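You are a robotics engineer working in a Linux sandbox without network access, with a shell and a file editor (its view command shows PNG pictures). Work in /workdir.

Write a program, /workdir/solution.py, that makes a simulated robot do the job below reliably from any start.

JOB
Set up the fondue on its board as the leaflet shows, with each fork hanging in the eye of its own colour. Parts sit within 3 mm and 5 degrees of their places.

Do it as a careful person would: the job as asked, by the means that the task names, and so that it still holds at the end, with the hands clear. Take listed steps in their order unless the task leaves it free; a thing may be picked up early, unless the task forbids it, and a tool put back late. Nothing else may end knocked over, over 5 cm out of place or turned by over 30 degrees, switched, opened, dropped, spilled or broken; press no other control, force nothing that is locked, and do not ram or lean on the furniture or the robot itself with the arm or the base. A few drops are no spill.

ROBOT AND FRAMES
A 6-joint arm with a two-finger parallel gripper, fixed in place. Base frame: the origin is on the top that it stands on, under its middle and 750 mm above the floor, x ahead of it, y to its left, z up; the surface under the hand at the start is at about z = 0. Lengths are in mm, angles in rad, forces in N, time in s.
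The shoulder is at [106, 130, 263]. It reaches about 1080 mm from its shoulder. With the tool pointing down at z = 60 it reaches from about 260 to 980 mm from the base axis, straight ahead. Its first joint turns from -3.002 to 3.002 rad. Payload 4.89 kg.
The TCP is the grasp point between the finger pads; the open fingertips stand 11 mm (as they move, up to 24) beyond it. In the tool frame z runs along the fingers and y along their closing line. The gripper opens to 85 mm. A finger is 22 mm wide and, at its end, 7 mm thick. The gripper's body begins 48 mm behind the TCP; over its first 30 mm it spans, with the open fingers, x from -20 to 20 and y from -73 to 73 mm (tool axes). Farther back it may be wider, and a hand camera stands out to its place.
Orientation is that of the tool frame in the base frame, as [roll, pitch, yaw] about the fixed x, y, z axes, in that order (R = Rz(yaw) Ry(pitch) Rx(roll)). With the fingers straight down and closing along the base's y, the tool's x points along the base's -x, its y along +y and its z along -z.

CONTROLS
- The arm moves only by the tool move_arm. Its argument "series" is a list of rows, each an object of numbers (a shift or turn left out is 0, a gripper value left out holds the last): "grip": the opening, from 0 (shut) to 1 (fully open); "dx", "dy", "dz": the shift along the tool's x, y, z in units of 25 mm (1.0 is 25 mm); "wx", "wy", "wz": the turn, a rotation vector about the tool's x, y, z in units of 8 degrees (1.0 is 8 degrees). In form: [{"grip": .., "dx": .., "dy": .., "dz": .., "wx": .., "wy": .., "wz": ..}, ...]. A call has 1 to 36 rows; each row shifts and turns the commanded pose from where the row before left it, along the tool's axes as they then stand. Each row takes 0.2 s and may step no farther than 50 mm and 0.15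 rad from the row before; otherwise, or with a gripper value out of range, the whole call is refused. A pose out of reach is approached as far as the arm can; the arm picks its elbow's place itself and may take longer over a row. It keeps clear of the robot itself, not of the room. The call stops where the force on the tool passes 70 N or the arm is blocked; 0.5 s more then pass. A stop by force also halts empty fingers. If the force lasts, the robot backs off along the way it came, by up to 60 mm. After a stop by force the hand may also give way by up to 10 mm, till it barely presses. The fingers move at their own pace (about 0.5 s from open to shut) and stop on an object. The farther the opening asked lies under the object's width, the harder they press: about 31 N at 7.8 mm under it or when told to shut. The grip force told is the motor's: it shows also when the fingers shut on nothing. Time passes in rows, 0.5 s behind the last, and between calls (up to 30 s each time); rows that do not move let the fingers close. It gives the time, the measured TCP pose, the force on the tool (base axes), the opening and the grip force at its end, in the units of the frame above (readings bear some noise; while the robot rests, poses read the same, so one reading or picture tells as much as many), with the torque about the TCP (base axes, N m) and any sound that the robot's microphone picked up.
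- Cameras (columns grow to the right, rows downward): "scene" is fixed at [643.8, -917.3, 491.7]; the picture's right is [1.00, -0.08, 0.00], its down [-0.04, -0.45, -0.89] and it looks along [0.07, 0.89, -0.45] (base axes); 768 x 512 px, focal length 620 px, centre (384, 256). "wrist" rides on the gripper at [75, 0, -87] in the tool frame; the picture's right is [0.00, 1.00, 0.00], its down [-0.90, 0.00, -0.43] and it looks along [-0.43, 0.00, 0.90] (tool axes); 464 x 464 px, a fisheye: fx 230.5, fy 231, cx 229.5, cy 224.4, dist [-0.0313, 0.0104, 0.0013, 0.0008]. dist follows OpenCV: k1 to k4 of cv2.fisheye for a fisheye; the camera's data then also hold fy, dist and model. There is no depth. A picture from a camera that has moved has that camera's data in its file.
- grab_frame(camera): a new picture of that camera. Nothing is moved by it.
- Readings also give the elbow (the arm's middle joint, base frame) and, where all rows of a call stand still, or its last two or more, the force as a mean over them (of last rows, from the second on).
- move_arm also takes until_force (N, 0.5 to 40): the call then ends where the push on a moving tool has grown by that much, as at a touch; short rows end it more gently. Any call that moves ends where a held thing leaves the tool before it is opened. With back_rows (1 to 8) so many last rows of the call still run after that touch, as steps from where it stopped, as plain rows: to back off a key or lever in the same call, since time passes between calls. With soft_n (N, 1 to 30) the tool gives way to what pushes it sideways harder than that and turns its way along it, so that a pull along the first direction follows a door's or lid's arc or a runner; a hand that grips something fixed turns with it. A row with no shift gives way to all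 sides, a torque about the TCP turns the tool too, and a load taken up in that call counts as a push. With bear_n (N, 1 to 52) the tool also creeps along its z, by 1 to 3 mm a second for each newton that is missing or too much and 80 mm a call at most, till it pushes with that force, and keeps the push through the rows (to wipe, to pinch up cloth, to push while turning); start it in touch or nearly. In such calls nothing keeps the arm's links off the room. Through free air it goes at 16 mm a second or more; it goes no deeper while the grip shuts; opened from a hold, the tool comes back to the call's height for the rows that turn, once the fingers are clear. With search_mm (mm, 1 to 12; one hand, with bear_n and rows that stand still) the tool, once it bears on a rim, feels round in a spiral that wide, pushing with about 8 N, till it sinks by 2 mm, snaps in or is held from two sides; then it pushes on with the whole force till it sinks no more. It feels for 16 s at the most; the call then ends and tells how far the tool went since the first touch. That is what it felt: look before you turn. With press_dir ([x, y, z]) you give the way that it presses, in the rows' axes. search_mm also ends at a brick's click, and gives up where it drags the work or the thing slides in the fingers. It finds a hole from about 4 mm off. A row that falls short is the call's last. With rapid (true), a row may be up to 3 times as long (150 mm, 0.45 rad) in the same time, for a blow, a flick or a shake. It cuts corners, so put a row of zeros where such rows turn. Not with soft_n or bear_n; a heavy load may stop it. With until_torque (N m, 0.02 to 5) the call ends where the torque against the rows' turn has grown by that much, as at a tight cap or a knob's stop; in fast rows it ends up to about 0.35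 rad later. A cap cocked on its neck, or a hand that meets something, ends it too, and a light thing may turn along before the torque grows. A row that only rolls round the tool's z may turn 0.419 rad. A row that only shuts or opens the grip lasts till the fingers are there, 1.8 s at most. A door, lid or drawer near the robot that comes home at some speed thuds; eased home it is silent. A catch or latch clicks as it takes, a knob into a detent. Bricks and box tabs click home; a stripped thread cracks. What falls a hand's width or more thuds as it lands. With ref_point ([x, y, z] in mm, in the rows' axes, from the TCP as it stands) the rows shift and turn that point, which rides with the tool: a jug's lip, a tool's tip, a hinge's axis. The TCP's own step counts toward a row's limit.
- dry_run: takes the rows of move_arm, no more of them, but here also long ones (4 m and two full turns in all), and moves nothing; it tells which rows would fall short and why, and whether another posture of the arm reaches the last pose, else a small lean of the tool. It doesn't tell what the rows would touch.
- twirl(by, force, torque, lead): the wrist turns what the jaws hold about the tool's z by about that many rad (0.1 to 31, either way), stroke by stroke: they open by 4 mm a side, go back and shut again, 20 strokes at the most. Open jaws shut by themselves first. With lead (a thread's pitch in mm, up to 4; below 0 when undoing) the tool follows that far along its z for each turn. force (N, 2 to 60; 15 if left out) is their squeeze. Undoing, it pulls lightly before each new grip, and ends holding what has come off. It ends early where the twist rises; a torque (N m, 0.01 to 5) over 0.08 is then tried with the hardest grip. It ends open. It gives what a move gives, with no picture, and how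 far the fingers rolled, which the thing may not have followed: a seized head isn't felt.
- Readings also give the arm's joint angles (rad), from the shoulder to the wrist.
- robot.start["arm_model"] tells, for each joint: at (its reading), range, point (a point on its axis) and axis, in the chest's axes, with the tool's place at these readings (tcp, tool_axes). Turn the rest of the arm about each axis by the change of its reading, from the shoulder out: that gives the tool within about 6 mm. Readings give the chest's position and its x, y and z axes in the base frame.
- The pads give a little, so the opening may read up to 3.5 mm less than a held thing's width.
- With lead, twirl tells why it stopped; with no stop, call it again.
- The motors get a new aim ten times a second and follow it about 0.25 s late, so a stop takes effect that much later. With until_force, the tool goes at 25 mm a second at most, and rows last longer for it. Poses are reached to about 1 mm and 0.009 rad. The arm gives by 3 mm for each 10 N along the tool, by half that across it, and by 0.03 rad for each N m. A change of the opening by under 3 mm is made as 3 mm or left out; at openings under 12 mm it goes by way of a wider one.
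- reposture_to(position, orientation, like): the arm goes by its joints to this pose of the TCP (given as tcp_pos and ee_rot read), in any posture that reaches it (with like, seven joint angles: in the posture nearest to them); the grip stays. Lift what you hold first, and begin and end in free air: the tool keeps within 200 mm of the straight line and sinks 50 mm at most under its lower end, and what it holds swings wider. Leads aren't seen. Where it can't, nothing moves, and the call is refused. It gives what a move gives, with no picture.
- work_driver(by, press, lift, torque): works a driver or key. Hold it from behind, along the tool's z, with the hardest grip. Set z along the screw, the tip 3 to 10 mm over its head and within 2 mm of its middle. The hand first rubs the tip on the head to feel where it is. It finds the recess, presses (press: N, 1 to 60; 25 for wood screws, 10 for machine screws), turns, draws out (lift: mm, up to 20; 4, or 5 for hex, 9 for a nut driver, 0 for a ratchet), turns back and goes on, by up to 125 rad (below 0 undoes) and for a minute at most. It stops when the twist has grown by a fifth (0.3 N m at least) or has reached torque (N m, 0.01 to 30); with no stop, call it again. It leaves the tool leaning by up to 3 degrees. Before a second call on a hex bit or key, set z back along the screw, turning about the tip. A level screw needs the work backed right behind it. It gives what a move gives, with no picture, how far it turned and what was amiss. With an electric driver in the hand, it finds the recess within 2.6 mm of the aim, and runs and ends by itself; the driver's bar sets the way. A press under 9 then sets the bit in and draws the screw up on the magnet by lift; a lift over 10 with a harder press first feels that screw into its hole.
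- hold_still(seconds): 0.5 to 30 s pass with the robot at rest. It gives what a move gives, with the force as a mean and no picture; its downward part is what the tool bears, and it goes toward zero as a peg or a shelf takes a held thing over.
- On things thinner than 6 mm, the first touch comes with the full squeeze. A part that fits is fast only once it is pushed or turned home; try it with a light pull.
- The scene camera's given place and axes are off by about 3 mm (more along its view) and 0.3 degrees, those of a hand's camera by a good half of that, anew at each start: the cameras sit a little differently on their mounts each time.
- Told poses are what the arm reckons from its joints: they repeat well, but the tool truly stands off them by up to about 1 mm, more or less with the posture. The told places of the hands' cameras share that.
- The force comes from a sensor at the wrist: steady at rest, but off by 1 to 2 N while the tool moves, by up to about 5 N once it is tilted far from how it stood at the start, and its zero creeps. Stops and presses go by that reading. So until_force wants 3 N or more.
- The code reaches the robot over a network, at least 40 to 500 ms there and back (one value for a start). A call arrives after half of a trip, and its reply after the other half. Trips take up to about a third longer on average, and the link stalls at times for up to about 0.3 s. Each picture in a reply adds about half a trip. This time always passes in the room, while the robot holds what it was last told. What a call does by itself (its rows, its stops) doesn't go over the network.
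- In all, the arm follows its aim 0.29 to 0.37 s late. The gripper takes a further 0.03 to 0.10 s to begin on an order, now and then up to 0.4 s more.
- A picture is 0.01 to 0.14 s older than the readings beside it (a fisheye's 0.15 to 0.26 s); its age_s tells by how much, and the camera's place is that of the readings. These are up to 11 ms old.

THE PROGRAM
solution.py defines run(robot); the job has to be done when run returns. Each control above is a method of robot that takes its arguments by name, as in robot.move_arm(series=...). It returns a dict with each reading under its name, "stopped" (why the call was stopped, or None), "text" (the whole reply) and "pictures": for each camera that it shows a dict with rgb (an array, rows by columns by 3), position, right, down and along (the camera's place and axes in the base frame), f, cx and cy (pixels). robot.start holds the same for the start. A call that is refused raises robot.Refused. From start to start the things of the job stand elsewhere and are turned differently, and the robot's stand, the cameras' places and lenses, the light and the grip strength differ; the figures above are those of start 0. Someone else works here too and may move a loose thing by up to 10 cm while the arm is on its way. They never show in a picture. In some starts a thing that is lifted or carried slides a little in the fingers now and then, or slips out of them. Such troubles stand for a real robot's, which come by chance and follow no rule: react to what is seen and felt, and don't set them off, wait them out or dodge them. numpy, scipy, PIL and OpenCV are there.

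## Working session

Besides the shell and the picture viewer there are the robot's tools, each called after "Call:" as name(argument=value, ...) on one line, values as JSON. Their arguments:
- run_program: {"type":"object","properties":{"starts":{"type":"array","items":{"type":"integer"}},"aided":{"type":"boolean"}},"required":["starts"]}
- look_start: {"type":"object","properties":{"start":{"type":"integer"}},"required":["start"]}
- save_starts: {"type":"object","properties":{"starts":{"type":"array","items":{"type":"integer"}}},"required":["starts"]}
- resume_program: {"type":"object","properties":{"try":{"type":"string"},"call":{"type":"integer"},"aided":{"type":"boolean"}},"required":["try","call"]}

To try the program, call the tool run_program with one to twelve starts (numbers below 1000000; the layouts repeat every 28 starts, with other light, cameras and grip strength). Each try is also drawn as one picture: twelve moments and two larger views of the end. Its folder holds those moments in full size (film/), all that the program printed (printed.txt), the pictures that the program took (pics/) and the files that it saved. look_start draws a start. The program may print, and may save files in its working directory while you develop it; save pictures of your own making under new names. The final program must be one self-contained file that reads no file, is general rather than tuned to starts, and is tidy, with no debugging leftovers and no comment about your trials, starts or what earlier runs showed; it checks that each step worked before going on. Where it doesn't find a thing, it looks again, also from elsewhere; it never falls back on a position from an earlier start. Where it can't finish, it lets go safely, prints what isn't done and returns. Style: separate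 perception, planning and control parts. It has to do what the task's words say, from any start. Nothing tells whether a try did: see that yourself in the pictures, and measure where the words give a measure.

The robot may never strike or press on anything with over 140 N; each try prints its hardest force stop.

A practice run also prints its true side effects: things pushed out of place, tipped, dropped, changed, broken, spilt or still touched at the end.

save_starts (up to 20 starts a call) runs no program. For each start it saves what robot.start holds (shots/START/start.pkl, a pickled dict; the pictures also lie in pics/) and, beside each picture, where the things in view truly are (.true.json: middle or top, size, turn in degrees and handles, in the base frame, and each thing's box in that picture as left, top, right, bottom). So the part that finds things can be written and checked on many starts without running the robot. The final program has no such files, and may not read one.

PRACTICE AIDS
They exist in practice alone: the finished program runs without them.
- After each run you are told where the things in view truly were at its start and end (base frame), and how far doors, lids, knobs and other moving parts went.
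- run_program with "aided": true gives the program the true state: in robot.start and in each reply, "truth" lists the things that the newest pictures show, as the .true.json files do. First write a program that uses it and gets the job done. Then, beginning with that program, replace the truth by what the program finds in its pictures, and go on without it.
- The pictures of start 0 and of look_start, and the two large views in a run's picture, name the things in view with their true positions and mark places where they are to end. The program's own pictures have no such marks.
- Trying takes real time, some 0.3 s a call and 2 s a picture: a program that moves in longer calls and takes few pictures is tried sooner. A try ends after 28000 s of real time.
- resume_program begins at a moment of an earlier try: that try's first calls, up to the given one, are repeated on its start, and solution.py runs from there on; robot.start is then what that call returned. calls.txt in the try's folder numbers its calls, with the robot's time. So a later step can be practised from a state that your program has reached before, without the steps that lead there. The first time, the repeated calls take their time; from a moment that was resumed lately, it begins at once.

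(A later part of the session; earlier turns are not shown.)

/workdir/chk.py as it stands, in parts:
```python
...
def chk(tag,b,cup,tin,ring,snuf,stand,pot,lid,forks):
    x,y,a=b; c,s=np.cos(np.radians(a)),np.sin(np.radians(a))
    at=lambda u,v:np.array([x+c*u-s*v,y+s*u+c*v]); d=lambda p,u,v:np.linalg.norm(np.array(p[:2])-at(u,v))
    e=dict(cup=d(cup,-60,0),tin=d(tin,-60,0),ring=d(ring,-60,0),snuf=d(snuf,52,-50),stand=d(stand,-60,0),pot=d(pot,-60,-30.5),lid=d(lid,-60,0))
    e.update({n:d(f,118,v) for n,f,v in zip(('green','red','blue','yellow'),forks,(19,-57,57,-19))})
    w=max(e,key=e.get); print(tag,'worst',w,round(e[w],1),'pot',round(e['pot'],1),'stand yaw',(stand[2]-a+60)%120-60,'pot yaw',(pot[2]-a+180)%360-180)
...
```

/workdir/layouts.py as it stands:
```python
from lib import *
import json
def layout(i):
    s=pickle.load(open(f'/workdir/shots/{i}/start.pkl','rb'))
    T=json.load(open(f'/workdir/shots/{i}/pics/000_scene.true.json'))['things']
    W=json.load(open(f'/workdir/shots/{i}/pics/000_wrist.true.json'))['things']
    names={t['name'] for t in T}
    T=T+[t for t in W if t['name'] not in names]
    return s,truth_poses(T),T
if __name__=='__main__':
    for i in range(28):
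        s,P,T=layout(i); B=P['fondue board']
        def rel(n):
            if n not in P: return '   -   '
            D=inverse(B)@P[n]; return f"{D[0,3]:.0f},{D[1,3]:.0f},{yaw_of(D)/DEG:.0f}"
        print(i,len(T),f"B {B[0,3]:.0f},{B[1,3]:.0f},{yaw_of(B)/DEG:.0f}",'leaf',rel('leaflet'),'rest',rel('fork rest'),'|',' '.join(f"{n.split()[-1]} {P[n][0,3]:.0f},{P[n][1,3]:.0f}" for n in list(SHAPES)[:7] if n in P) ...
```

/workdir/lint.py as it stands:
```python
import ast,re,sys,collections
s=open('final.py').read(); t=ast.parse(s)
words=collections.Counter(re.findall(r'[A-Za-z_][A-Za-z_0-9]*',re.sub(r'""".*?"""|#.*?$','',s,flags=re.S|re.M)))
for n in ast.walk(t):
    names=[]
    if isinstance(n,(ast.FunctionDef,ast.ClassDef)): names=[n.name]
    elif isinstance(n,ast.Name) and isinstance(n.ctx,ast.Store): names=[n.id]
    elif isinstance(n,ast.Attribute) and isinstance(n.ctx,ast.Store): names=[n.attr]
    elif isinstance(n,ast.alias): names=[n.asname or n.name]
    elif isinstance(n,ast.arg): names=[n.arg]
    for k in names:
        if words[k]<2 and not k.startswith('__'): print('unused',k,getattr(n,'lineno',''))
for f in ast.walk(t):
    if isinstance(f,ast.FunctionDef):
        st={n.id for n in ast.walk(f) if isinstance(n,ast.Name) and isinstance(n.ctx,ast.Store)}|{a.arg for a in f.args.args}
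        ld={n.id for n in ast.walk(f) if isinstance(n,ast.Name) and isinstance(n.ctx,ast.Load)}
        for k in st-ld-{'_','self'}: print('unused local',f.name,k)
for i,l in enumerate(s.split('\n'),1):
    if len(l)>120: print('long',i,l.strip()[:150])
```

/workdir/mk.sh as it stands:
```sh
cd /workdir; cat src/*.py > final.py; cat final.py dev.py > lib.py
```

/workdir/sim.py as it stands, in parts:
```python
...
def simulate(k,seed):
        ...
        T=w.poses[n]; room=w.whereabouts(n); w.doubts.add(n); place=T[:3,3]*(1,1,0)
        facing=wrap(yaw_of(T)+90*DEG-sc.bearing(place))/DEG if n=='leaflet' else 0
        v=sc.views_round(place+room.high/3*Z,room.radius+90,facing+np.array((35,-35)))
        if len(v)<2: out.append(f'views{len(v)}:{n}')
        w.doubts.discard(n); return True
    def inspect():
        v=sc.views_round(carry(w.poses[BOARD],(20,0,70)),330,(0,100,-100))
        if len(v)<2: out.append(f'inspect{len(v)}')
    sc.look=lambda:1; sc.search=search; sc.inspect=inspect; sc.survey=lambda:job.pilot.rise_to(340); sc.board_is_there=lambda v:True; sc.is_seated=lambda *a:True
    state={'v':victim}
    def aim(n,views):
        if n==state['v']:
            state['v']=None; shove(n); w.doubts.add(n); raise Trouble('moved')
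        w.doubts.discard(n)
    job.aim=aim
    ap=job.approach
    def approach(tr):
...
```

```bash
cd /workdir && sed -i 's/sc.look=lambda:1;/sc.look=lambda:1; sc.measure_load=lambda v:None;/' sim.py
export OMP_NUM_THREADS=1 OPENBLAS_NUM_THREADS=1
(timeout 560 python3 sim.py $(for k in $(seq 0 2 27); do echo $k/0; done) > s1.txt 2>&1 &) ; timeout 560 python3 sim.py $(for k in $(seq 1 2 27); do echo $k/0; done) > s2.txt 2>&1; sleep 12; cat s1.txt s2.txt | cut -c1-200
```

```text
0/0 ok LEAF LEAF |  35s
2/0 ok red>0 yellow>1 green>0 blue>0 |  33s
4/0 ok  |  29s
6/0 ok red>0 yellow>1 green>0 blue>1 |  32s
8/0 ok red>0 yellow>0 green>0 blue>0 |  35s
10/0 ok red>0 yellow>0 green>0 blue>0 |  36s
12/0 ok red>0 yellow>0 green>0 blue>0 |  23s
14/0 ok red>0 yellow>1 green>0 blue>0 |  39s
16/0 ok LEAF LEAF red>1 yellow>1 green>1 blue>1 |  30s
18/0 ok red>0 yellow>1 green>0 blue>1 |  38s
20/0 ok red>1 yellow>1 green>1 blue>1 |  38s
22/0 ok red>0 yellow>0 green>0 blue>0 |  24s
24/0 ok  |  32s
1/0 ok red>1 yellow>1 green>1 blue>1 |  21s
3/0 ok red>0 yellow>1 green>0 blue>0 |  33s
5/0 ok red>0 yellow>0 green>0 blue>0 |  35s
7/0 ok cup4 |  27s
9/0 ok red>0 yellow>0 blue>0 |  24s
11/0 ok  |  25s
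13/0 ok  |  31s
15/0 ok  |  27s
17/0 ok  |  28s
19/0 ok LEAF LEAF red>0 yellow>2 blue>1 |  54s
21/0 ok red>1 yellow>2 green>0 blue>2 |  48s
23/0 ok LEAF LEAF |  43s
25/0 ok cup4 |  15s
27/0 ok cup5 |  32s
```

```bash
cd /workdir && tail -1 s1.txt; cp lib.py solution.py
```

```text
26/0 ok LEAF LEAF |  29s
```

Call:
run_program(starts=[2018,2019,3008,3009,3010,3011,3012,3013,3014,3015,3016,3017], aided=true)

```text
start 2018: the program ran to its end; ended at 1028 s after 614 calls; force stops 0; side effects: none; picture: runs/037_start2018/film.png
truly, at the start (base frame, mm): fondue board middle [469.0, -140.0, 68.0], turned 1.0 degrees; burner cup middle [1019.0, -290.0, 12.0], turned -113.0 degrees; fuel tin middle [579.0, -337.0, 20.0], turned -60.0 degrees; flame ring middle [432.0, -385.0, 8.0], turned 2.0 degrees; snuffer middle [868.0, -360.0, 16.0], turned -119.0 degrees; iron stand middle [741.0, -348.0, 43.0], turned -71.0 degrees; fondue pot middle [850.0, -136.0, 36.0], turned 103.0 degrees; pot lid middle [207.0, -82.0, 20.0], turned 13.0 degrees; fondue fork middle [140.0, -392.0, 20.0], turned -99.0 degrees; fondue fork middle [146.0, -356.0, 20.0], turned -99.0 degrees; fondue fork middle [151.0, -321.0, 20.0], turned -99.0 degrees; fondue fork middle [157.0, -285.0, 20.0], turned -99.0 degrees; fork rest middle [146.0, -338.0, 12.0], turned 171.0 degrees
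truly, at the end (base frame, mm): fondue board middle [469.0, -140.0, 68.0], turned 1.0 degrees; burner cup middle [409.0, -142.0, 30.0], turned 176.0 degrees; fuel tin middle [410.0, -141.0, 42.0], turned -53.0 degrees; flame ring middle [410.0, -141.0, 58.0], turned 21.0 degrees; snuffer middle [521.0, -189.0, 34.0], turned -111.0 degrees; iron stand middle [410.0, -141.0, 61.0], turned -119.0 degrees; fondue pot middle [410.0, -172.0, 133.0], turned 0.0 degrees; pot lid middle [410.0, -142.0, 182.0], turned 20.0 degrees; fondue fork middle [587.0, -119.0, 113.0], turned 65.0 degrees; fondue fork middle [589.0, -196.0, 113.0], turned 36.0 degrees; fondue fork middle [587.0, -82.0, 113.0], turned 58.0 degrees; fondue fork middle [587.0, -157.0, 113.0], turned 87.0 degrees; leaflet middle [583.0, 123.0, 133.0], turned -4.0 degrees
The fondue is set up.
 press None

start 2019: the program ran to its end; ended at 908 s after 496 calls; force stops 0; side effects: none; picture: runs/037_start2019/film.png
truly, at the start (base frame, mm): fondue board middle [552.0, -159.0, 68.0], turned -5.0 degrees; burner cup middle [961.0, -313.0, 12.0], turned -127.0 degrees; fuel tin middle [453.0, -335.0, 20.0], turned -137.0 degrees; flame ring middle [595.0, -348.0, 8.0], turned -13.0 degrees; snuffer middle [329.0, -335.0, 16.0], turned -5.0 degrees; iron stand middle [778.0, -351.0, 43.0], turned 82.0 degrees; fondue pot middle [854.0, -162.0, 36.0], turned 102.0 degrees; pot lid middle [248.0, -133.0, 20.0], turned 26.0 degrees; fondue fork middle [184.0, -384.0, 20.0], turned -91.0 degrees; fondue fork middle [184.0, -348.0, 20.0], turned -91.0 degrees; fondue fork middle [185.0, -312.0, 20.0], turned -91.0 degrees; fondue fork middle [185.0, -276.0, 20.0], turned -91.0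 degrees; fork rest middle [182.0, -330.0, 12.0], turned 179.0 degrees
truly, at the end (base frame, mm): fondue board middle [552.0, -159.0, 68.0], turned -5.0 degrees; burner cup middle [493.0, -155.0, 30.0], turned -138.0 degrees; fuel tin middle [493.0, -155.0, 42.0], turned -117.0 degrees; flame ring middle [493.0, -155.0, 58.0], turned 1.0 degrees; snuffer middle [599.0, -213.0, 34.0], turned 38.0 degrees; iron stand middle [492.0, -154.0, 61.0], turned 115.0 degrees; fondue pot middle [490.0, -185.0, 133.0], turned -3.0 degrees; pot lid middle [492.0, -154.0, 182.0], turned 32.0 degrees; fondue fork middle [672.0, -149.0, 113.0], turned 50.0 degrees; fondue fork middle [666.0, -225.0, 113.0], turned 38.0 degrees; fondue fork middle [674.0, -112.0, 113.0], turned 59.0 degrees; fondue fork middle [669.0, -187.0, 113.0], turned 68.0 degrees; leaflet middle [651.0, 122.0, 133.0], turned 9.0 degrees
The fondue is set up.
42 pot lid: it slipped out of the fingers press None

start 3008: the program ran to its end; ended at 837 s after 487 calls; force stops 0; side effects: none; picture: runs/037_start3008/film.png
truly, at the start (base frame, mm): fondue board middle [584.0, -56.0, 68.0], turned 178.0 degrees; burner cup middle [1012.0, -232.0, 12.0], turned 76.0 degrees; fuel tin middle [577.0, -242.0, 20.0], turned 32.0 degrees; flame ring middle [686.0, -246.0, 8.0], turned 31.0 degrees; snuffer middle [412.0, -253.0, 16.0], turned 19.0 degrees; iron stand middle [839.0, -252.0, 43.0], turned 1.0 degrees; fondue pot middle [933.0, -52.0, 36.0], turned 99.0 degrees; pot lid middle [298.0, -38.0, 20.0], turned 20.0 degrees; fondue fork middle [256.0, -285.0, 20.0], turned -93.0 degrees; fondue fork middle [257.0, -249.0, 20.0], turned -93.0 degrees; fondue fork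 middle [259.0, -213.0, 20.0], turned -93.0 degrees; fondue fork middle [261.0, -177.0, 20.0], turned -93.0 degrees; fork rest middle [256.0, -231.0, 12.0], turned 177.0 degrees
truly, at the end (base frame, mm): fondue board middle [584.0, -56.0, 68.0], turned 178.0 degrees; burner cup middle [645.0, -58.0, 30.0], turned 86.0 degrees; fuel tin middle [646.0, -58.0, 42.0], turned 48.0 degrees; flame ring middle [645.0, -58.0, 58.0], turned 41.0 degrees; snuffer middle [535.0, -5.0, 34.0], turned 17.0 degrees; iron stand middle [645.0, -59.0, 61.0], turned 58.0 degrees; fondue pot middle [647.0, -29.0, 133.0], turned 177.0 degrees; pot lid middle [646.0, -59.0, 182.0], turned 21.0 degrees; fondue fork middle [466.0, -72.0, 113.0], turned 146.0 degrees; fondue fork middle [469.0, 5.0, 113.0], turned -4.0 degrees; fondue fork middle [465.0, -109.0, 113.0], turned 141.0 degrees; fondue fork middle [467.0, -33.0, 113.0], turned 151.0 degrees; leaflet middle [677.0, 196.0, 133.0], turned -1.0 degrees
The fondue is set up.
 press None

start 3009: the program ran to its end; ended at 716 s after 402 calls; force stops 0; side effects: none; picture: runs/037_start3009/film.png
truly, at the start (base frame, mm): fondue board middle [552.0, -15.0, 68.0], turned 43.0 degrees; burner cup middle [1019.0, 190.0, 12.0], turned -64.0 degrees; fuel tin middle [565.0, -202.0, 20.0], turned 31.0 degrees; flame ring middle [658.0, -176.0, 8.0], turned 77.0 degrees; snuffer middle [781.0, -17.0, 16.0], turned 99.0 degrees; iron stand middle [902.0, 36.0, 43.0], turned -48.0 degrees; fondue pot middle [848.0, 201.0, 36.0], turned -46.0 degrees; pot lid middle [315.0, -154.0, 20.0], turned 39.0 degrees; fondue fork middle [480.0, -322.0, 20.0], turned -37.0 degrees; fondue fork middle [451.0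, -300.0, 20.0], turned -37.0 degrees; fondue fork middle [422.0, -278.0, 20.0], turned -37.0 degrees; fondue fork middle [393.0, -257.0, 20.0], turned -37.0 degrees; leaflet middle [463.0, 279.0, 133.0], turned 32.0 degrees
truly, at the end (base frame, mm): fondue board middle [552.0, -15.0, 68.0], turned 43.0 degrees; burner cup middle [508.0, -56.0, 30.0], turned -10.0 degrees; fuel tin middle [507.0, -56.0, 42.0], turned 41.0 degrees; flame ring middle [508.0, -57.0, 58.0], turned 83.0 degrees; snuffer middle [624.0, -18.0, 34.0], turned 99.0 degrees; iron stand middle [508.0, -56.0, 61.0], turned -78.0 degrees; fondue pot middle [529.0, -80.0, 133.0], turned 43.0 degrees; pot lid middle [508.0, -57.0, 182.0], turned 44.0 degrees; fondue fork middle [626.0, 78.0, 113.0], turned -15.0 degrees; fondue fork middle [678.0, 22.0, 113.0], turned -24.0 degrees; fondue fork middle [600.0, 107.0, 113.0], turned -9.0 degrees; fondue fork middle [651.0, 50.0, 113.0], turned 93.0 degrees; leaflet middle [463.0, 279.0, 133.0], turned 32.0 degrees
The fondue is set up.
40 ?pot lid | 40 pot lid: it is not where it was press None

start 3010: the program ran to its end; ended at 915 s after 474 calls; force stops 0; side effects: none; picture: runs/037_start3010/film.png
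truly, at the start (base frame, mm): fondue board middle [509.0, -169.0, 68.0], turned 3.0 degrees; burner cup middle [956.0, -359.0, 12.0], turned -5.0 degrees; fuel tin middle [319.0, -319.0, 20.0], turned -136.0 degrees; flame ring middle [424.0, -364.0, 8.0], turned -86.0 degrees; snuffer middle [536.0, -343.0, 16.0], turned 120.0 degrees; iron stand middle [774.0, -345.0, 43.0], turned -81.0 degrees; fondue pot middle [908.0, -129.0, 36.0], turned -83.0 degrees; pot lid middle [214.0, -122.0, 20.0], turned -31.0 degrees; fondue fork middle [168.0, -373.0, 20.0], turned -95.0 degrees; fondue fork middle [171.0, -337.0, 20.0], turned -95.0 degrees; fondue fork middle [174.0, -302.0, 20.0], turned -95.0 degrees; fondue fork middle [177.0, -266.0, 20.0], turned -95.0 degrees; leaflet middle [582.0, 110.0, 133.0], turned 0.0 degrees; fork rest middle [170.0, -319.0, 12.0], turned 175.0 degrees
truly, at the end (base frame, mm): fondue board middle [509.0, -169.0, 68.0], turned 3.0 degrees; burner cup middle [449.0, -172.0, 30.0], turned -20.0 degrees; fuel tin middle [449.0, -172.0, 42.0], turned -104.0 degrees; flame ring middle [449.0, -171.0, 58.0], turned -66.0 degrees; snuffer middle [563.0, -217.0, 34.0], turned 147.0 degrees; iron stand middle [450.0, -172.0, 61.0], turned -117.0 degrees; fondue pot middle [451.0, -203.0, 133.0], turned 3.0 degrees; pot lid middle [449.0, -171.0, 182.0], turned -35.0 degrees; fondue fork middle [626.0, -145.0, 113.0], turned 61.0 degrees; fondue fork middle [629.0, -221.0, 113.0], turned -7.0 degrees; fondue fork middle [624.0, -106.0, 113.0], turned 58.0 degrees; fondue fork middle [628.0, -183.0, 113.0], turned -27.0 degrees; leaflet middle [582.0, 110.0, 133.0], turned 0.0 degrees
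The fondue is set up.
 press None

start 3011: the program ran to its end; ended at 1004 s after 496 calls; force stops 0; side effects: none; picture: runs/037_start3011/film.png
truly, at the start (base frame, mm): fondue board middle [573.0, -10.0, 68.0], turned 43.0 degrees; burner cup middle [959.0, 180.0, 12.0], turned 92.0 degrees; fuel tin middle [637.0, -219.0, 20.0], turned 69.0 degrees; flame ring middle [824.0, -87.0, 8.0], turned 57.0 degrees; snuffer middle [731.0, -69.0, 16.0], turned 105.0 degrees; iron stand middle [907.0, 21.0, 43.0], turned 128.0 degrees; fondue pot middle [878.0, 331.0, 36.0], turned 123.0 degrees; pot lid middle [337.0, -137.0, 20.0], turned 57.0 degrees; fondue fork middle [449.0, -429.0, 20.0], turned -72.0 degrees; fondue fork middle [438.0, -395.0, 20.0], turned -72.0 degrees; fondue fork middle [426.0, -361.0, 20.0], turned -72.0 degrees; fondue fork middle [415.0, -327.0, 20.0], turned -72.0 degrees
truly, at the end (base frame, mm): fondue board middle [573.0, -10.0, 68.0], turned 43.0 degrees; burner cup middle [528.0, -52.0, 30.0], turned 45.0 degrees; fuel tin middle [528.0, -52.0, 42.0], turned 79.0 degrees; flame ring middle [528.0, -53.0, 58.0], turned 29.0 degrees; snuffer middle [645.0, -12.0, 34.0], turned 136.0 degrees; iron stand middle [529.0, -52.0, 61.0], turned 163.0 degrees; fondue pot middle [550.0, -74.0, 133.0], turned 45.0 degrees; pot lid middle [528.0, -52.0, 182.0], turned 89.0 degrees; fondue fork middle [646.0, 84.0, 113.0], turned -15.0 degrees; fondue fork middle [698.0, 28.0, 113.0], turned -23.0 degrees; fondue fork middle [620.0, 112.0, 113.0], turned -17.0 degrees; fondue fork middle [672.0, 56.0, 113.0], turned 91.0 degrees; leaflet middle [486.0, 299.0, 133.0], turned 47.0 degrees
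The fondue is set up.
18 burner cup: it slipped out of the fingers | 57 pot lid: it slipped out of the fingers | 81 blue fork short 111 False press None

start 3012: the program ran to its end; ended at 1179 s after 572 calls; force stops 0; side effects: none; picture: runs/037_start3012/film.png
truly, at the start (base frame, mm): fondue board middle [477.0, -426.0, 68.0], turned -2.0 degrees; burner cup middle [950.0, -551.0, 12.0], turned -119.0 degrees; fuel tin middle [318.0, -612.0, 20.0], turned -178.0 degrees; flame ring middle [458.0, -603.0, 8.0], turned 84.0 degrees; snuffer middle [593.0, -635.0, 16.0], turned -81.0 degrees; iron stand middle [769.0, -574.0, 43.0], turned -100.0 degrees; fondue pot middle [801.0, -391.0, 36.0], turned 100.0 degrees; pot lid middle [203.0, -293.0, 20.0], turned -27.0 degrees; fondue fork middle [159.0, -610.0, 20.0], turned -98.0 degrees; fondue fork middle [164.0, -575.0, 20.0], turned -98.0 degrees; fondue fork middle [168.0, -539.0, 20.0], turned -98.0 degrees; fondue fork middle [173.0, -503.0, 20.0], turned -98.0 degrees; fork rest middle [164.0, -557.0, 12.0], turned 172.0 degrees
truly, at the end (base frame, mm): fondue board middle [477.0, -426.0, 68.0], turned -2.0 degrees; burner cup middle [417.0, -423.0, 30.0], turned -67.0 degrees; fuel tin middle [418.0, -424.0, 42.0], turned -165.0 degrees; flame ring middle [417.0, -424.0, 58.0], turned 88.0 degrees; snuffer middle [527.0, -478.0, 34.0], turned -66.0 degrees; iron stand middle [417.0, -423.0, 61.0], turned -122.0 degrees; fondue pot middle [416.0, -453.0, 133.0], turned -2.0 degrees; pot lid middle [417.0, -424.0, 182.0], turned 2.0 degrees; fondue fork middle [596.0, -410.0, 113.0], turned 62.0 degrees; fondue fork middle [592.0, -486.0, 113.0], turned 12.0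 degrees; fondue fork middle [597.0, -373.0, 113.0], turned 55.0 degrees; fondue fork middle [594.0, -449.0, 113.0], turned 13.0 degrees; leaflet middle [634.0, -143.0, 133.0], turned -3.0 degrees
The fondue is set up.
26 ?fuel tin | 26 fuel tin: it is not where it was | 39 snuffer: it slipped out of the fingers press None

start 3013: the program ran to its end; ended at 636 s after 387 calls; force stops 0; side effects: none; picture: runs/037_start3013/film.png
truly, at the start (base frame, mm): fondue board middle [610.0, 43.0, 68.0], turned 41.0 degrees; burner cup middle [972.0, 200.0, 12.0], turned 132.0 degrees; fuel tin middle [632.0, -170.0, 20.0], turned 153.0 degrees; flame ring middle [740.0, -130.0, 8.0], turned 128.0 degrees; snuffer middle [812.0, -6.0, 16.0], turned -119.0 degrees; iron stand middle [919.0, 67.0, 43.0], turned 50.0 degrees; fondue pot middle [823.0, 256.0, 36.0], turned -62.0 degrees; pot lid middle [419.0, -157.0, 20.0], turned 42.0 degrees; fondue fork middle [553.0, -346.0, 20.0], turned -55.0 degrees; fondue fork middle [532.0, -316.0, 20.0], turned -55.0 degrees; fondue fork middle [511.0, -287.0, 20.0], turned -55.0 degrees; fondue fork middle [490.0, -258.0, 20.0], turned -55.0 degrees; leaflet middle [582.0, 359.0, 133.0], turned 44.0 degrees
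truly, at the end (base frame, mm): fondue board middle [610.0, 43.0, 68.0], turned 41.0 degrees; burner cup middle [565.0, 4.0, 30.0], turned 161.0 degrees; fuel tin middle [565.0, 4.0, 42.0], turned 170.0 degrees; flame ring middle [564.0, 4.0, 58.0], turned 140.0 degrees; snuffer middle [682.0, 40.0, 34.0], turned -90.0 degrees; iron stand middle [564.0, 4.0, 61.0], turned 41.0 degrees; fondue pot middle [584.0, -19.0, 133.0], turned 41.0 degrees; pot lid middle [563.0, 4.0, 182.0], turned 71.0 degrees; fondue fork middle [685.0, 135.0, 113.0], turned 90.0 degrees; fondue fork middle [735.0, 78.0, 113.0], turned 25.0 degrees; fondue fork middle [660.0, 163.0, 113.0], turned 94.0 degrees; fondue fork middle [711.0, 107.0, 113.0], turned 17.0 degrees; leaflet middle [582.0, 359.0, 133.0], turned 44.0 degrees
The fondue is set up.
 press None

start 3014: the program ran to its end; ended at 905 s after 473 calls; force stops 0; side effects: none; picture: runs/037_start3014/film.png
truly, at the start (base frame, mm): fondue board middle [569.0, -68.0, 68.0], turned 7.0 degrees; burner cup middle [999.0, -287.0, 12.0], turned -95.0 degrees; fuel tin middle [501.0, -273.0, 20.0], turned -134.0 degrees; flame ring middle [600.0, -255.0, 8.0], turned -168.0 degrees; snuffer middle [678.0, -292.0, 16.0], turned 148.0 degrees; iron stand middle [880.0, -203.0, 43.0], turned 4.0 degrees; fondue pot middle [868.0, -31.0, 36.0], turned 99.0 degrees; pot lid middle [271.0, -43.0, 20.0], turned -8.0 degrees; fondue fork middle [290.0, -268.0, 20.0], turned -92.0 degrees; fondue fork middle [291.0, -232.0, 20.0], turned -92.0 degrees; fondue fork middle [292.0, -196.0, 20.0], turned -92.0 degrees; fondue fork middle [293.0, -160.0, 20.0], turned -92.0 degrees; leaflet middle [677.0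, 200.0, 133.0], turned -2.0 degrees; fork rest middle [289.0, -214.0, 12.0], turned 178.0 degrees
truly, at the end (base frame, mm): fondue board middle [569.0, -68.0, 68.0], turned 7.0 degrees; burner cup middle [509.0, -75.0, 30.0], turned 14.0 degrees; fuel tin middle [509.0, -76.0, 42.0], turned -115.0 degrees; flame ring middle [510.0, -76.0, 58.0], turned -161.0 degrees; snuffer middle [626.0, -112.0, 34.0], turned 167.0 degrees; iron stand middle [509.0, -76.0, 61.0], turned 7.0 degrees; fondue pot middle [513.0, -105.0, 133.0], turned 8.0 degrees; pot lid middle [509.0, -76.0, 182.0], turned -7.0 degrees; fondue fork middle [683.0, -35.0, 113.0], turned 73.0 degrees; fondue fork middle [692.0, -111.0, 113.0], turned 47.0 degrees; fondue fork middle [679.0, 2.0, 113.0], turned 33.0 degrees; fondue fork middle [688.0, -73.0, 113.0], turned 9.0 degrees; leaflet middle [677.0, 200.0, 133.0], turned -2.0 degrees
The fondue is set up.
 press None

start 3015: the program ran to its end; ended at 1217 s after 558 calls; force stops 0; side effects: none; picture: runs/037_start3015/film.png
truly, at the start (base frame, mm): fondue board middle [486.0, -430.0, 68.0], turned -12.0 degrees; burner cup middle [964.0, -512.0, 12.0], turned 93.0 degrees; fuel tin middle [364.0, -628.0, 20.0], turned 44.0 degrees; flame ring middle [452.0, -628.0, 8.0], turned 103.0 degrees; snuffer middle [568.0, -623.0, 16.0], turned 10.0 degrees; iron stand middle [761.0, -612.0, 43.0], turned 45.0 degrees; fondue pot middle [806.0, -421.0, 36.0], turned 87.0 degrees; pot lid middle [210.0, -339.0, 20.0], turned -19.0 degrees; fondue fork middle [149.0, -616.0, 20.0], turned -80.0 degrees; fondue fork middle [143.0, -580.0, 20.0], turned -80.0 degrees; fondue fork middle [137.0, -545.0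, 20.0], turned -80.0 degrees; fondue fork middle [131.0, -509.0, 20.0], turned -80.0 degrees; leaflet middle [597.0, -145.0, 133.0], turned 1.0 degrees
truly, at the end (base frame, mm): fondue board middle [486.0, -430.0, 68.0], turned -12.0 degrees; burner cup middle [426.0, -418.0, 30.0], turned 130.0 degrees; fuel tin middle [427.0, -418.0, 42.0], turned 55.0 degrees; flame ring middle [427.0, -419.0, 58.0], turned 102.0 degrees; snuffer middle [527.0, -490.0, 34.0], turned 34.0 degrees; iron stand middle [427.0, -418.0, 61.0], turned -12.0 degrees; fondue pot middle [421.0, -447.0, 133.0], turned -11.0 degrees; pot lid middle [426.0, -418.0, 182.0], turned 9.0 degrees; fondue fork middle [605.0, -435.0, 113.0], turned -18.0 degrees; fondue fork middle [590.0, -509.0, 113.0], turned 136.0 degrees; fondue fork middle [613.0, -398.0, 113.0], turned 18.0 degrees; fondue fork middle [597.0, -473.0, 113.0], turned -19.0 degrees; leaflet middle [597.0, -143.0, 133.0], turned 1.0 degrees
The fondue is set up.
23 ?fuel tin | 36 flame ring: it slipped out of the fingers | 43 ?flame ring | 43 flame ring: it is not where it was press None

start 3016: the program ran to its end; ended at 830 s after 459 calls; force stops 0; side effects: none; picture: runs/037_start3016/film.png
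truly, at the start (base frame, mm): fondue board middle [602.0, -122.0, 68.0], turned -5.0 degrees; burner cup middle [1048.0, -247.0, 12.0], turned -166.0 degrees; fuel tin middle [512.0, -335.0, 20.0], turned -85.0 degrees; flame ring middle [635.0, -310.0, 8.0], turned 16.0 degrees; snuffer middle [714.0, -302.0, 16.0], turned -1.0 degrees; iron stand middle [863.0, -285.0, 43.0], turned -24.0 degrees; fondue pot middle [933.0, -99.0, 36.0], turned 81.0 degrees; pot lid middle [323.0, 23.0, 20.0], turned -85.0 degrees; fondue fork middle [342.0, -281.0, 20.0], turned -81.0 degrees; fondue fork middle [336.0, -245.0, 20.0], turned -81.0 degrees; fondue fork middle [331.0, -210.0, 20.0], turned -81.0 degrees; fondue fork middle [325.0, -174.0, 20.0], turned -81.0 degrees; fork rest middle [332.0, -228.0, 12.0], turned -171.0 degrees; leaflet middle [740.0, 173.0, 133.0], turned -15.0 degrees
truly, at the end (base frame, mm): fondue board middle [602.0, -122.0, 68.0], turned -5.0 degrees; burner cup middle [542.0, -118.0, 30.0], turned -91.0 degrees; fuel tin middle [542.0, -118.0, 42.0], turned -65.0 degrees; flame ring middle [543.0, -118.0, 58.0], turned 29.0 degrees; snuffer middle [650.0, -177.0, 34.0], turned 6.0 degrees; iron stand middle [542.0, -118.0, 61.0], turned -5.0 degrees; fondue pot middle [540.0, -148.0, 133.0], turned -3.0 degrees; pot lid middle [542.0, -118.0, 182.0], turned -110.0 degrees; fondue fork middle [721.0, -113.0, 113.0], turned 11.0 degrees; fondue fork middle [715.0, -189.0, 113.0], turned -47.0 degrees; fondue fork middle [723.0, -75.0, 113.0], turned 34.0 degrees; fondue fork middle [718.0, -151.0, 113.0], turned 10.0 degrees; leaflet middle [740.0, 173.0, 133.0], turned -15.0 degrees
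The fondue is set up.
42 pot lid short 7 True press None

start 3017: the program ran to its end; ended at 773 s after 473 calls; force stops 0; side effects: none; picture: runs/037_start3017/film.png
truly, at the start (base frame, mm): fondue board middle [600.0, -187.0, 68.0], turned -7.0 degrees; burner cup middle [994.0, -313.0, 12.0], turned 94.0 degrees; fuel tin middle [474.0, -392.0, 20.0], turned -53.0 degrees; flame ring middle [564.0, -363.0, 8.0], turned -21.0 degrees; snuffer middle [668.0, -393.0, 16.0], turned 169.0 degrees; iron stand middle [819.0, -380.0, 43.0], turned -3.0 degrees; fondue pot middle [909.0, -152.0, 36.0], turned 69.0 degrees; pot lid middle [329.0, -58.0, 20.0], turned 21.0 degrees; fondue fork middle [253.0, -316.0, 20.0], turned -58.0 degrees; fondue fork middle [234.0, -285.0, 20.0], turned -58.0 degrees; fondue fork middle [215.0, -255.0, 20.0], turned -58.0 degrees; fondue fork middle [196.0, -224.0, 20.0], turned -58.0 degrees; leaflet middle [731.0, 98.0, 133.0], turned 6.0 degrees
truly, at the end (base frame, mm): fondue board middle [600.0, -187.0, 68.0], turned -7.0 degrees; burner cup middle [541.0, -180.0, 30.0], turned 80.0 degrees; fuel tin middle [541.0, -180.0, 42.0], turned -36.0 degrees; flame ring middle [542.0, -180.0, 58.0], turned -10.0 degrees; snuffer middle [645.0, -244.0, 34.0], turned 179.0 degrees; iron stand middle [541.0, -179.0, 61.0], turned -7.0 degrees; fondue pot middle [536.0, -210.0, 133.0], turned -8.0 degrees; pot lid middle [541.0, -180.0, 182.0], turned 4.0 degrees; fondue fork middle [720.0, -184.0, 113.0], turned 22.0 degrees; fondue fork middle [710.0, -259.0, 113.0], turned -12.0 degrees; fondue fork middle [724.0, -146.0, 113.0], turned 87.0 degrees; fondue fork middle [715.0, -221.0,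 113.0], turned 10.0 degrees; leaflet middle [731.0, 98.0, 133.0], turned 6.0 degrees
The fondue is set up.
 press None
```

```bash
cd /workdir && python3 - <<'E'
from chk import chk
chk(2018,(469,-140,1),(409,-142),(410,-141),(410,-141),(521,-189),(410,-141,-119),(410,-172,0),(410,-142),[(587,-119),(589,-196),(587,-82),(587,-157)])
chk(2019,(552,-159,-5),(493,-155),(493,-155),(493,-155),(599,-213),(492,-154,115),(490,-185,-3),(492,-154),[(672,-149),(666,-225),(674,-112),(669,-187)])
chk(3008,(584,-56,178),(645,-58),(646,-58),(645,-58),(535,-5),(645,-59,58),(647,-29,177),(646,-59),[(466,-72),(469,5),(465,-109),(467,-33)])
chk(3009,(552,-15,43),(508,-56),(507,-56),(508,-57),(624,-18),(508,-56,-78),(529,-80,43),(508,-57),[(626,78),(678,22),(600,107),(651,50)])
chk(3010,(509,-169,3),(449,-172),(449,-172),(449,-171),(563,-217),(450,-172,-117),(451,-203,3),(449,-171),[(626,-145),(629,-221),(624,-106),(628,-183)])
chk(3011,(573,-10,43),(528,-52),(528,-52),(528,-53),(645,-12),(529,-52,163),(550,-74,45),(528,-52),[(646,84),(698,28),(620,112),(672,56)])
chk(3012,(477,-426,-2),(417,-423),(418,-424),(417,-424),(527,-478),(417,-423,-122),(416,-453,-2),(417,-424),[(596,-410),(592,-486),(597,-373),(594,-449)])
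chk(3013,(610,43,41),(565,4),(565,4),(564,4),(682,40),(564,4,41),(584,-19,41),(563,4),[(685,135),(735,78),(660,163),(711,107)])
chk(3014,(569,-68,7),(509,-75),(509,-76),(510,-76),(626,-112),(509,-76,7),(513,-105,8),(509,-76),[(683,-35),(692,-111),(679,2),(688,-73)])
chk(3015,(486,-430,-12),(426,-418),(427,-418),(427,-419),(527,-490),(427,-418,-12),(421,-447,-11),(426,-418),[(605,-435),(590,-509),(613,-398),(597,-473)])
chk(3016,(602,-122,-5),(542,-118),(542,-118),(543,-118),(650,-177),(542,-118,-5),(540,-148,-3),(542,-118),[(721,-113),(715,-189),(723,-75),(718,-151)])
chk(3017,(600,-187,-7),(541,-180),(541,-180),(542,-180),(645,-244),(541,-179,-7),(536,-210,-8),(541,-180),[(720,-184),(710,-259),(724,-146),(715,-221)])
E
bash mk.sh; cp final.py solution.py; cp final.py final_v37.py; rm -rf src_v37; cp -r src src_v37; python3 lint.py; md5sum solution.py final.py; wc -l solution.py; grep -n -i -E "start [0-9]|trial|debug|truth|pickle|open\(" solution.py; grep -n "print(" solution.py
```

```text
2018 worst red 1.5 pot 0.6 stand yaw 0 pot yaw -1
2019 worst red 1.8 pot 0.9 stand yaw 0 pot yaw 2
3008 worst pot 2.4 pot 2.4 stand yaw 0 pot yaw -1
3009 worst red 2.0 pot 1.8 stand yaw -1 pot yaw 0
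3010 worst red 1.5 pot 0.5 stand yaw 0 pot yaw 0
3011 worst ring 2.4 pot 0.8 stand yaw 0 pot yaw 2
3012 worst red 1.4 pot 1.4 stand yaw 0 pot yaw 0
3013 worst lid 1.8 pot 0.8 stand yaw 0 pot yaw 0
3014 worst red 1.3 pot 0.6 stand yaw 0 pot yaw 1
3015 worst ring 1.5 pot 0.4 stand yaw 0 pot yaw 1
3016 worst blue 1.6 pot 0.9 stand yaw 0 pot yaw 2
3017 worst ring 1.6 pot 0.7 stand yaw 0 pot yaw -1
unused run 2322
2466822d3acef8be654d91f2d47f07d8  solution.py
2466822d3acef8be654d91f2d47f07d8  final.py
2330 solution.py
2328:        print(f"Stopped: {reason}. Not done: {', '.join(job.remaining()) or 'the last check'}.")
2330:        print("The fondue is set up.")
```

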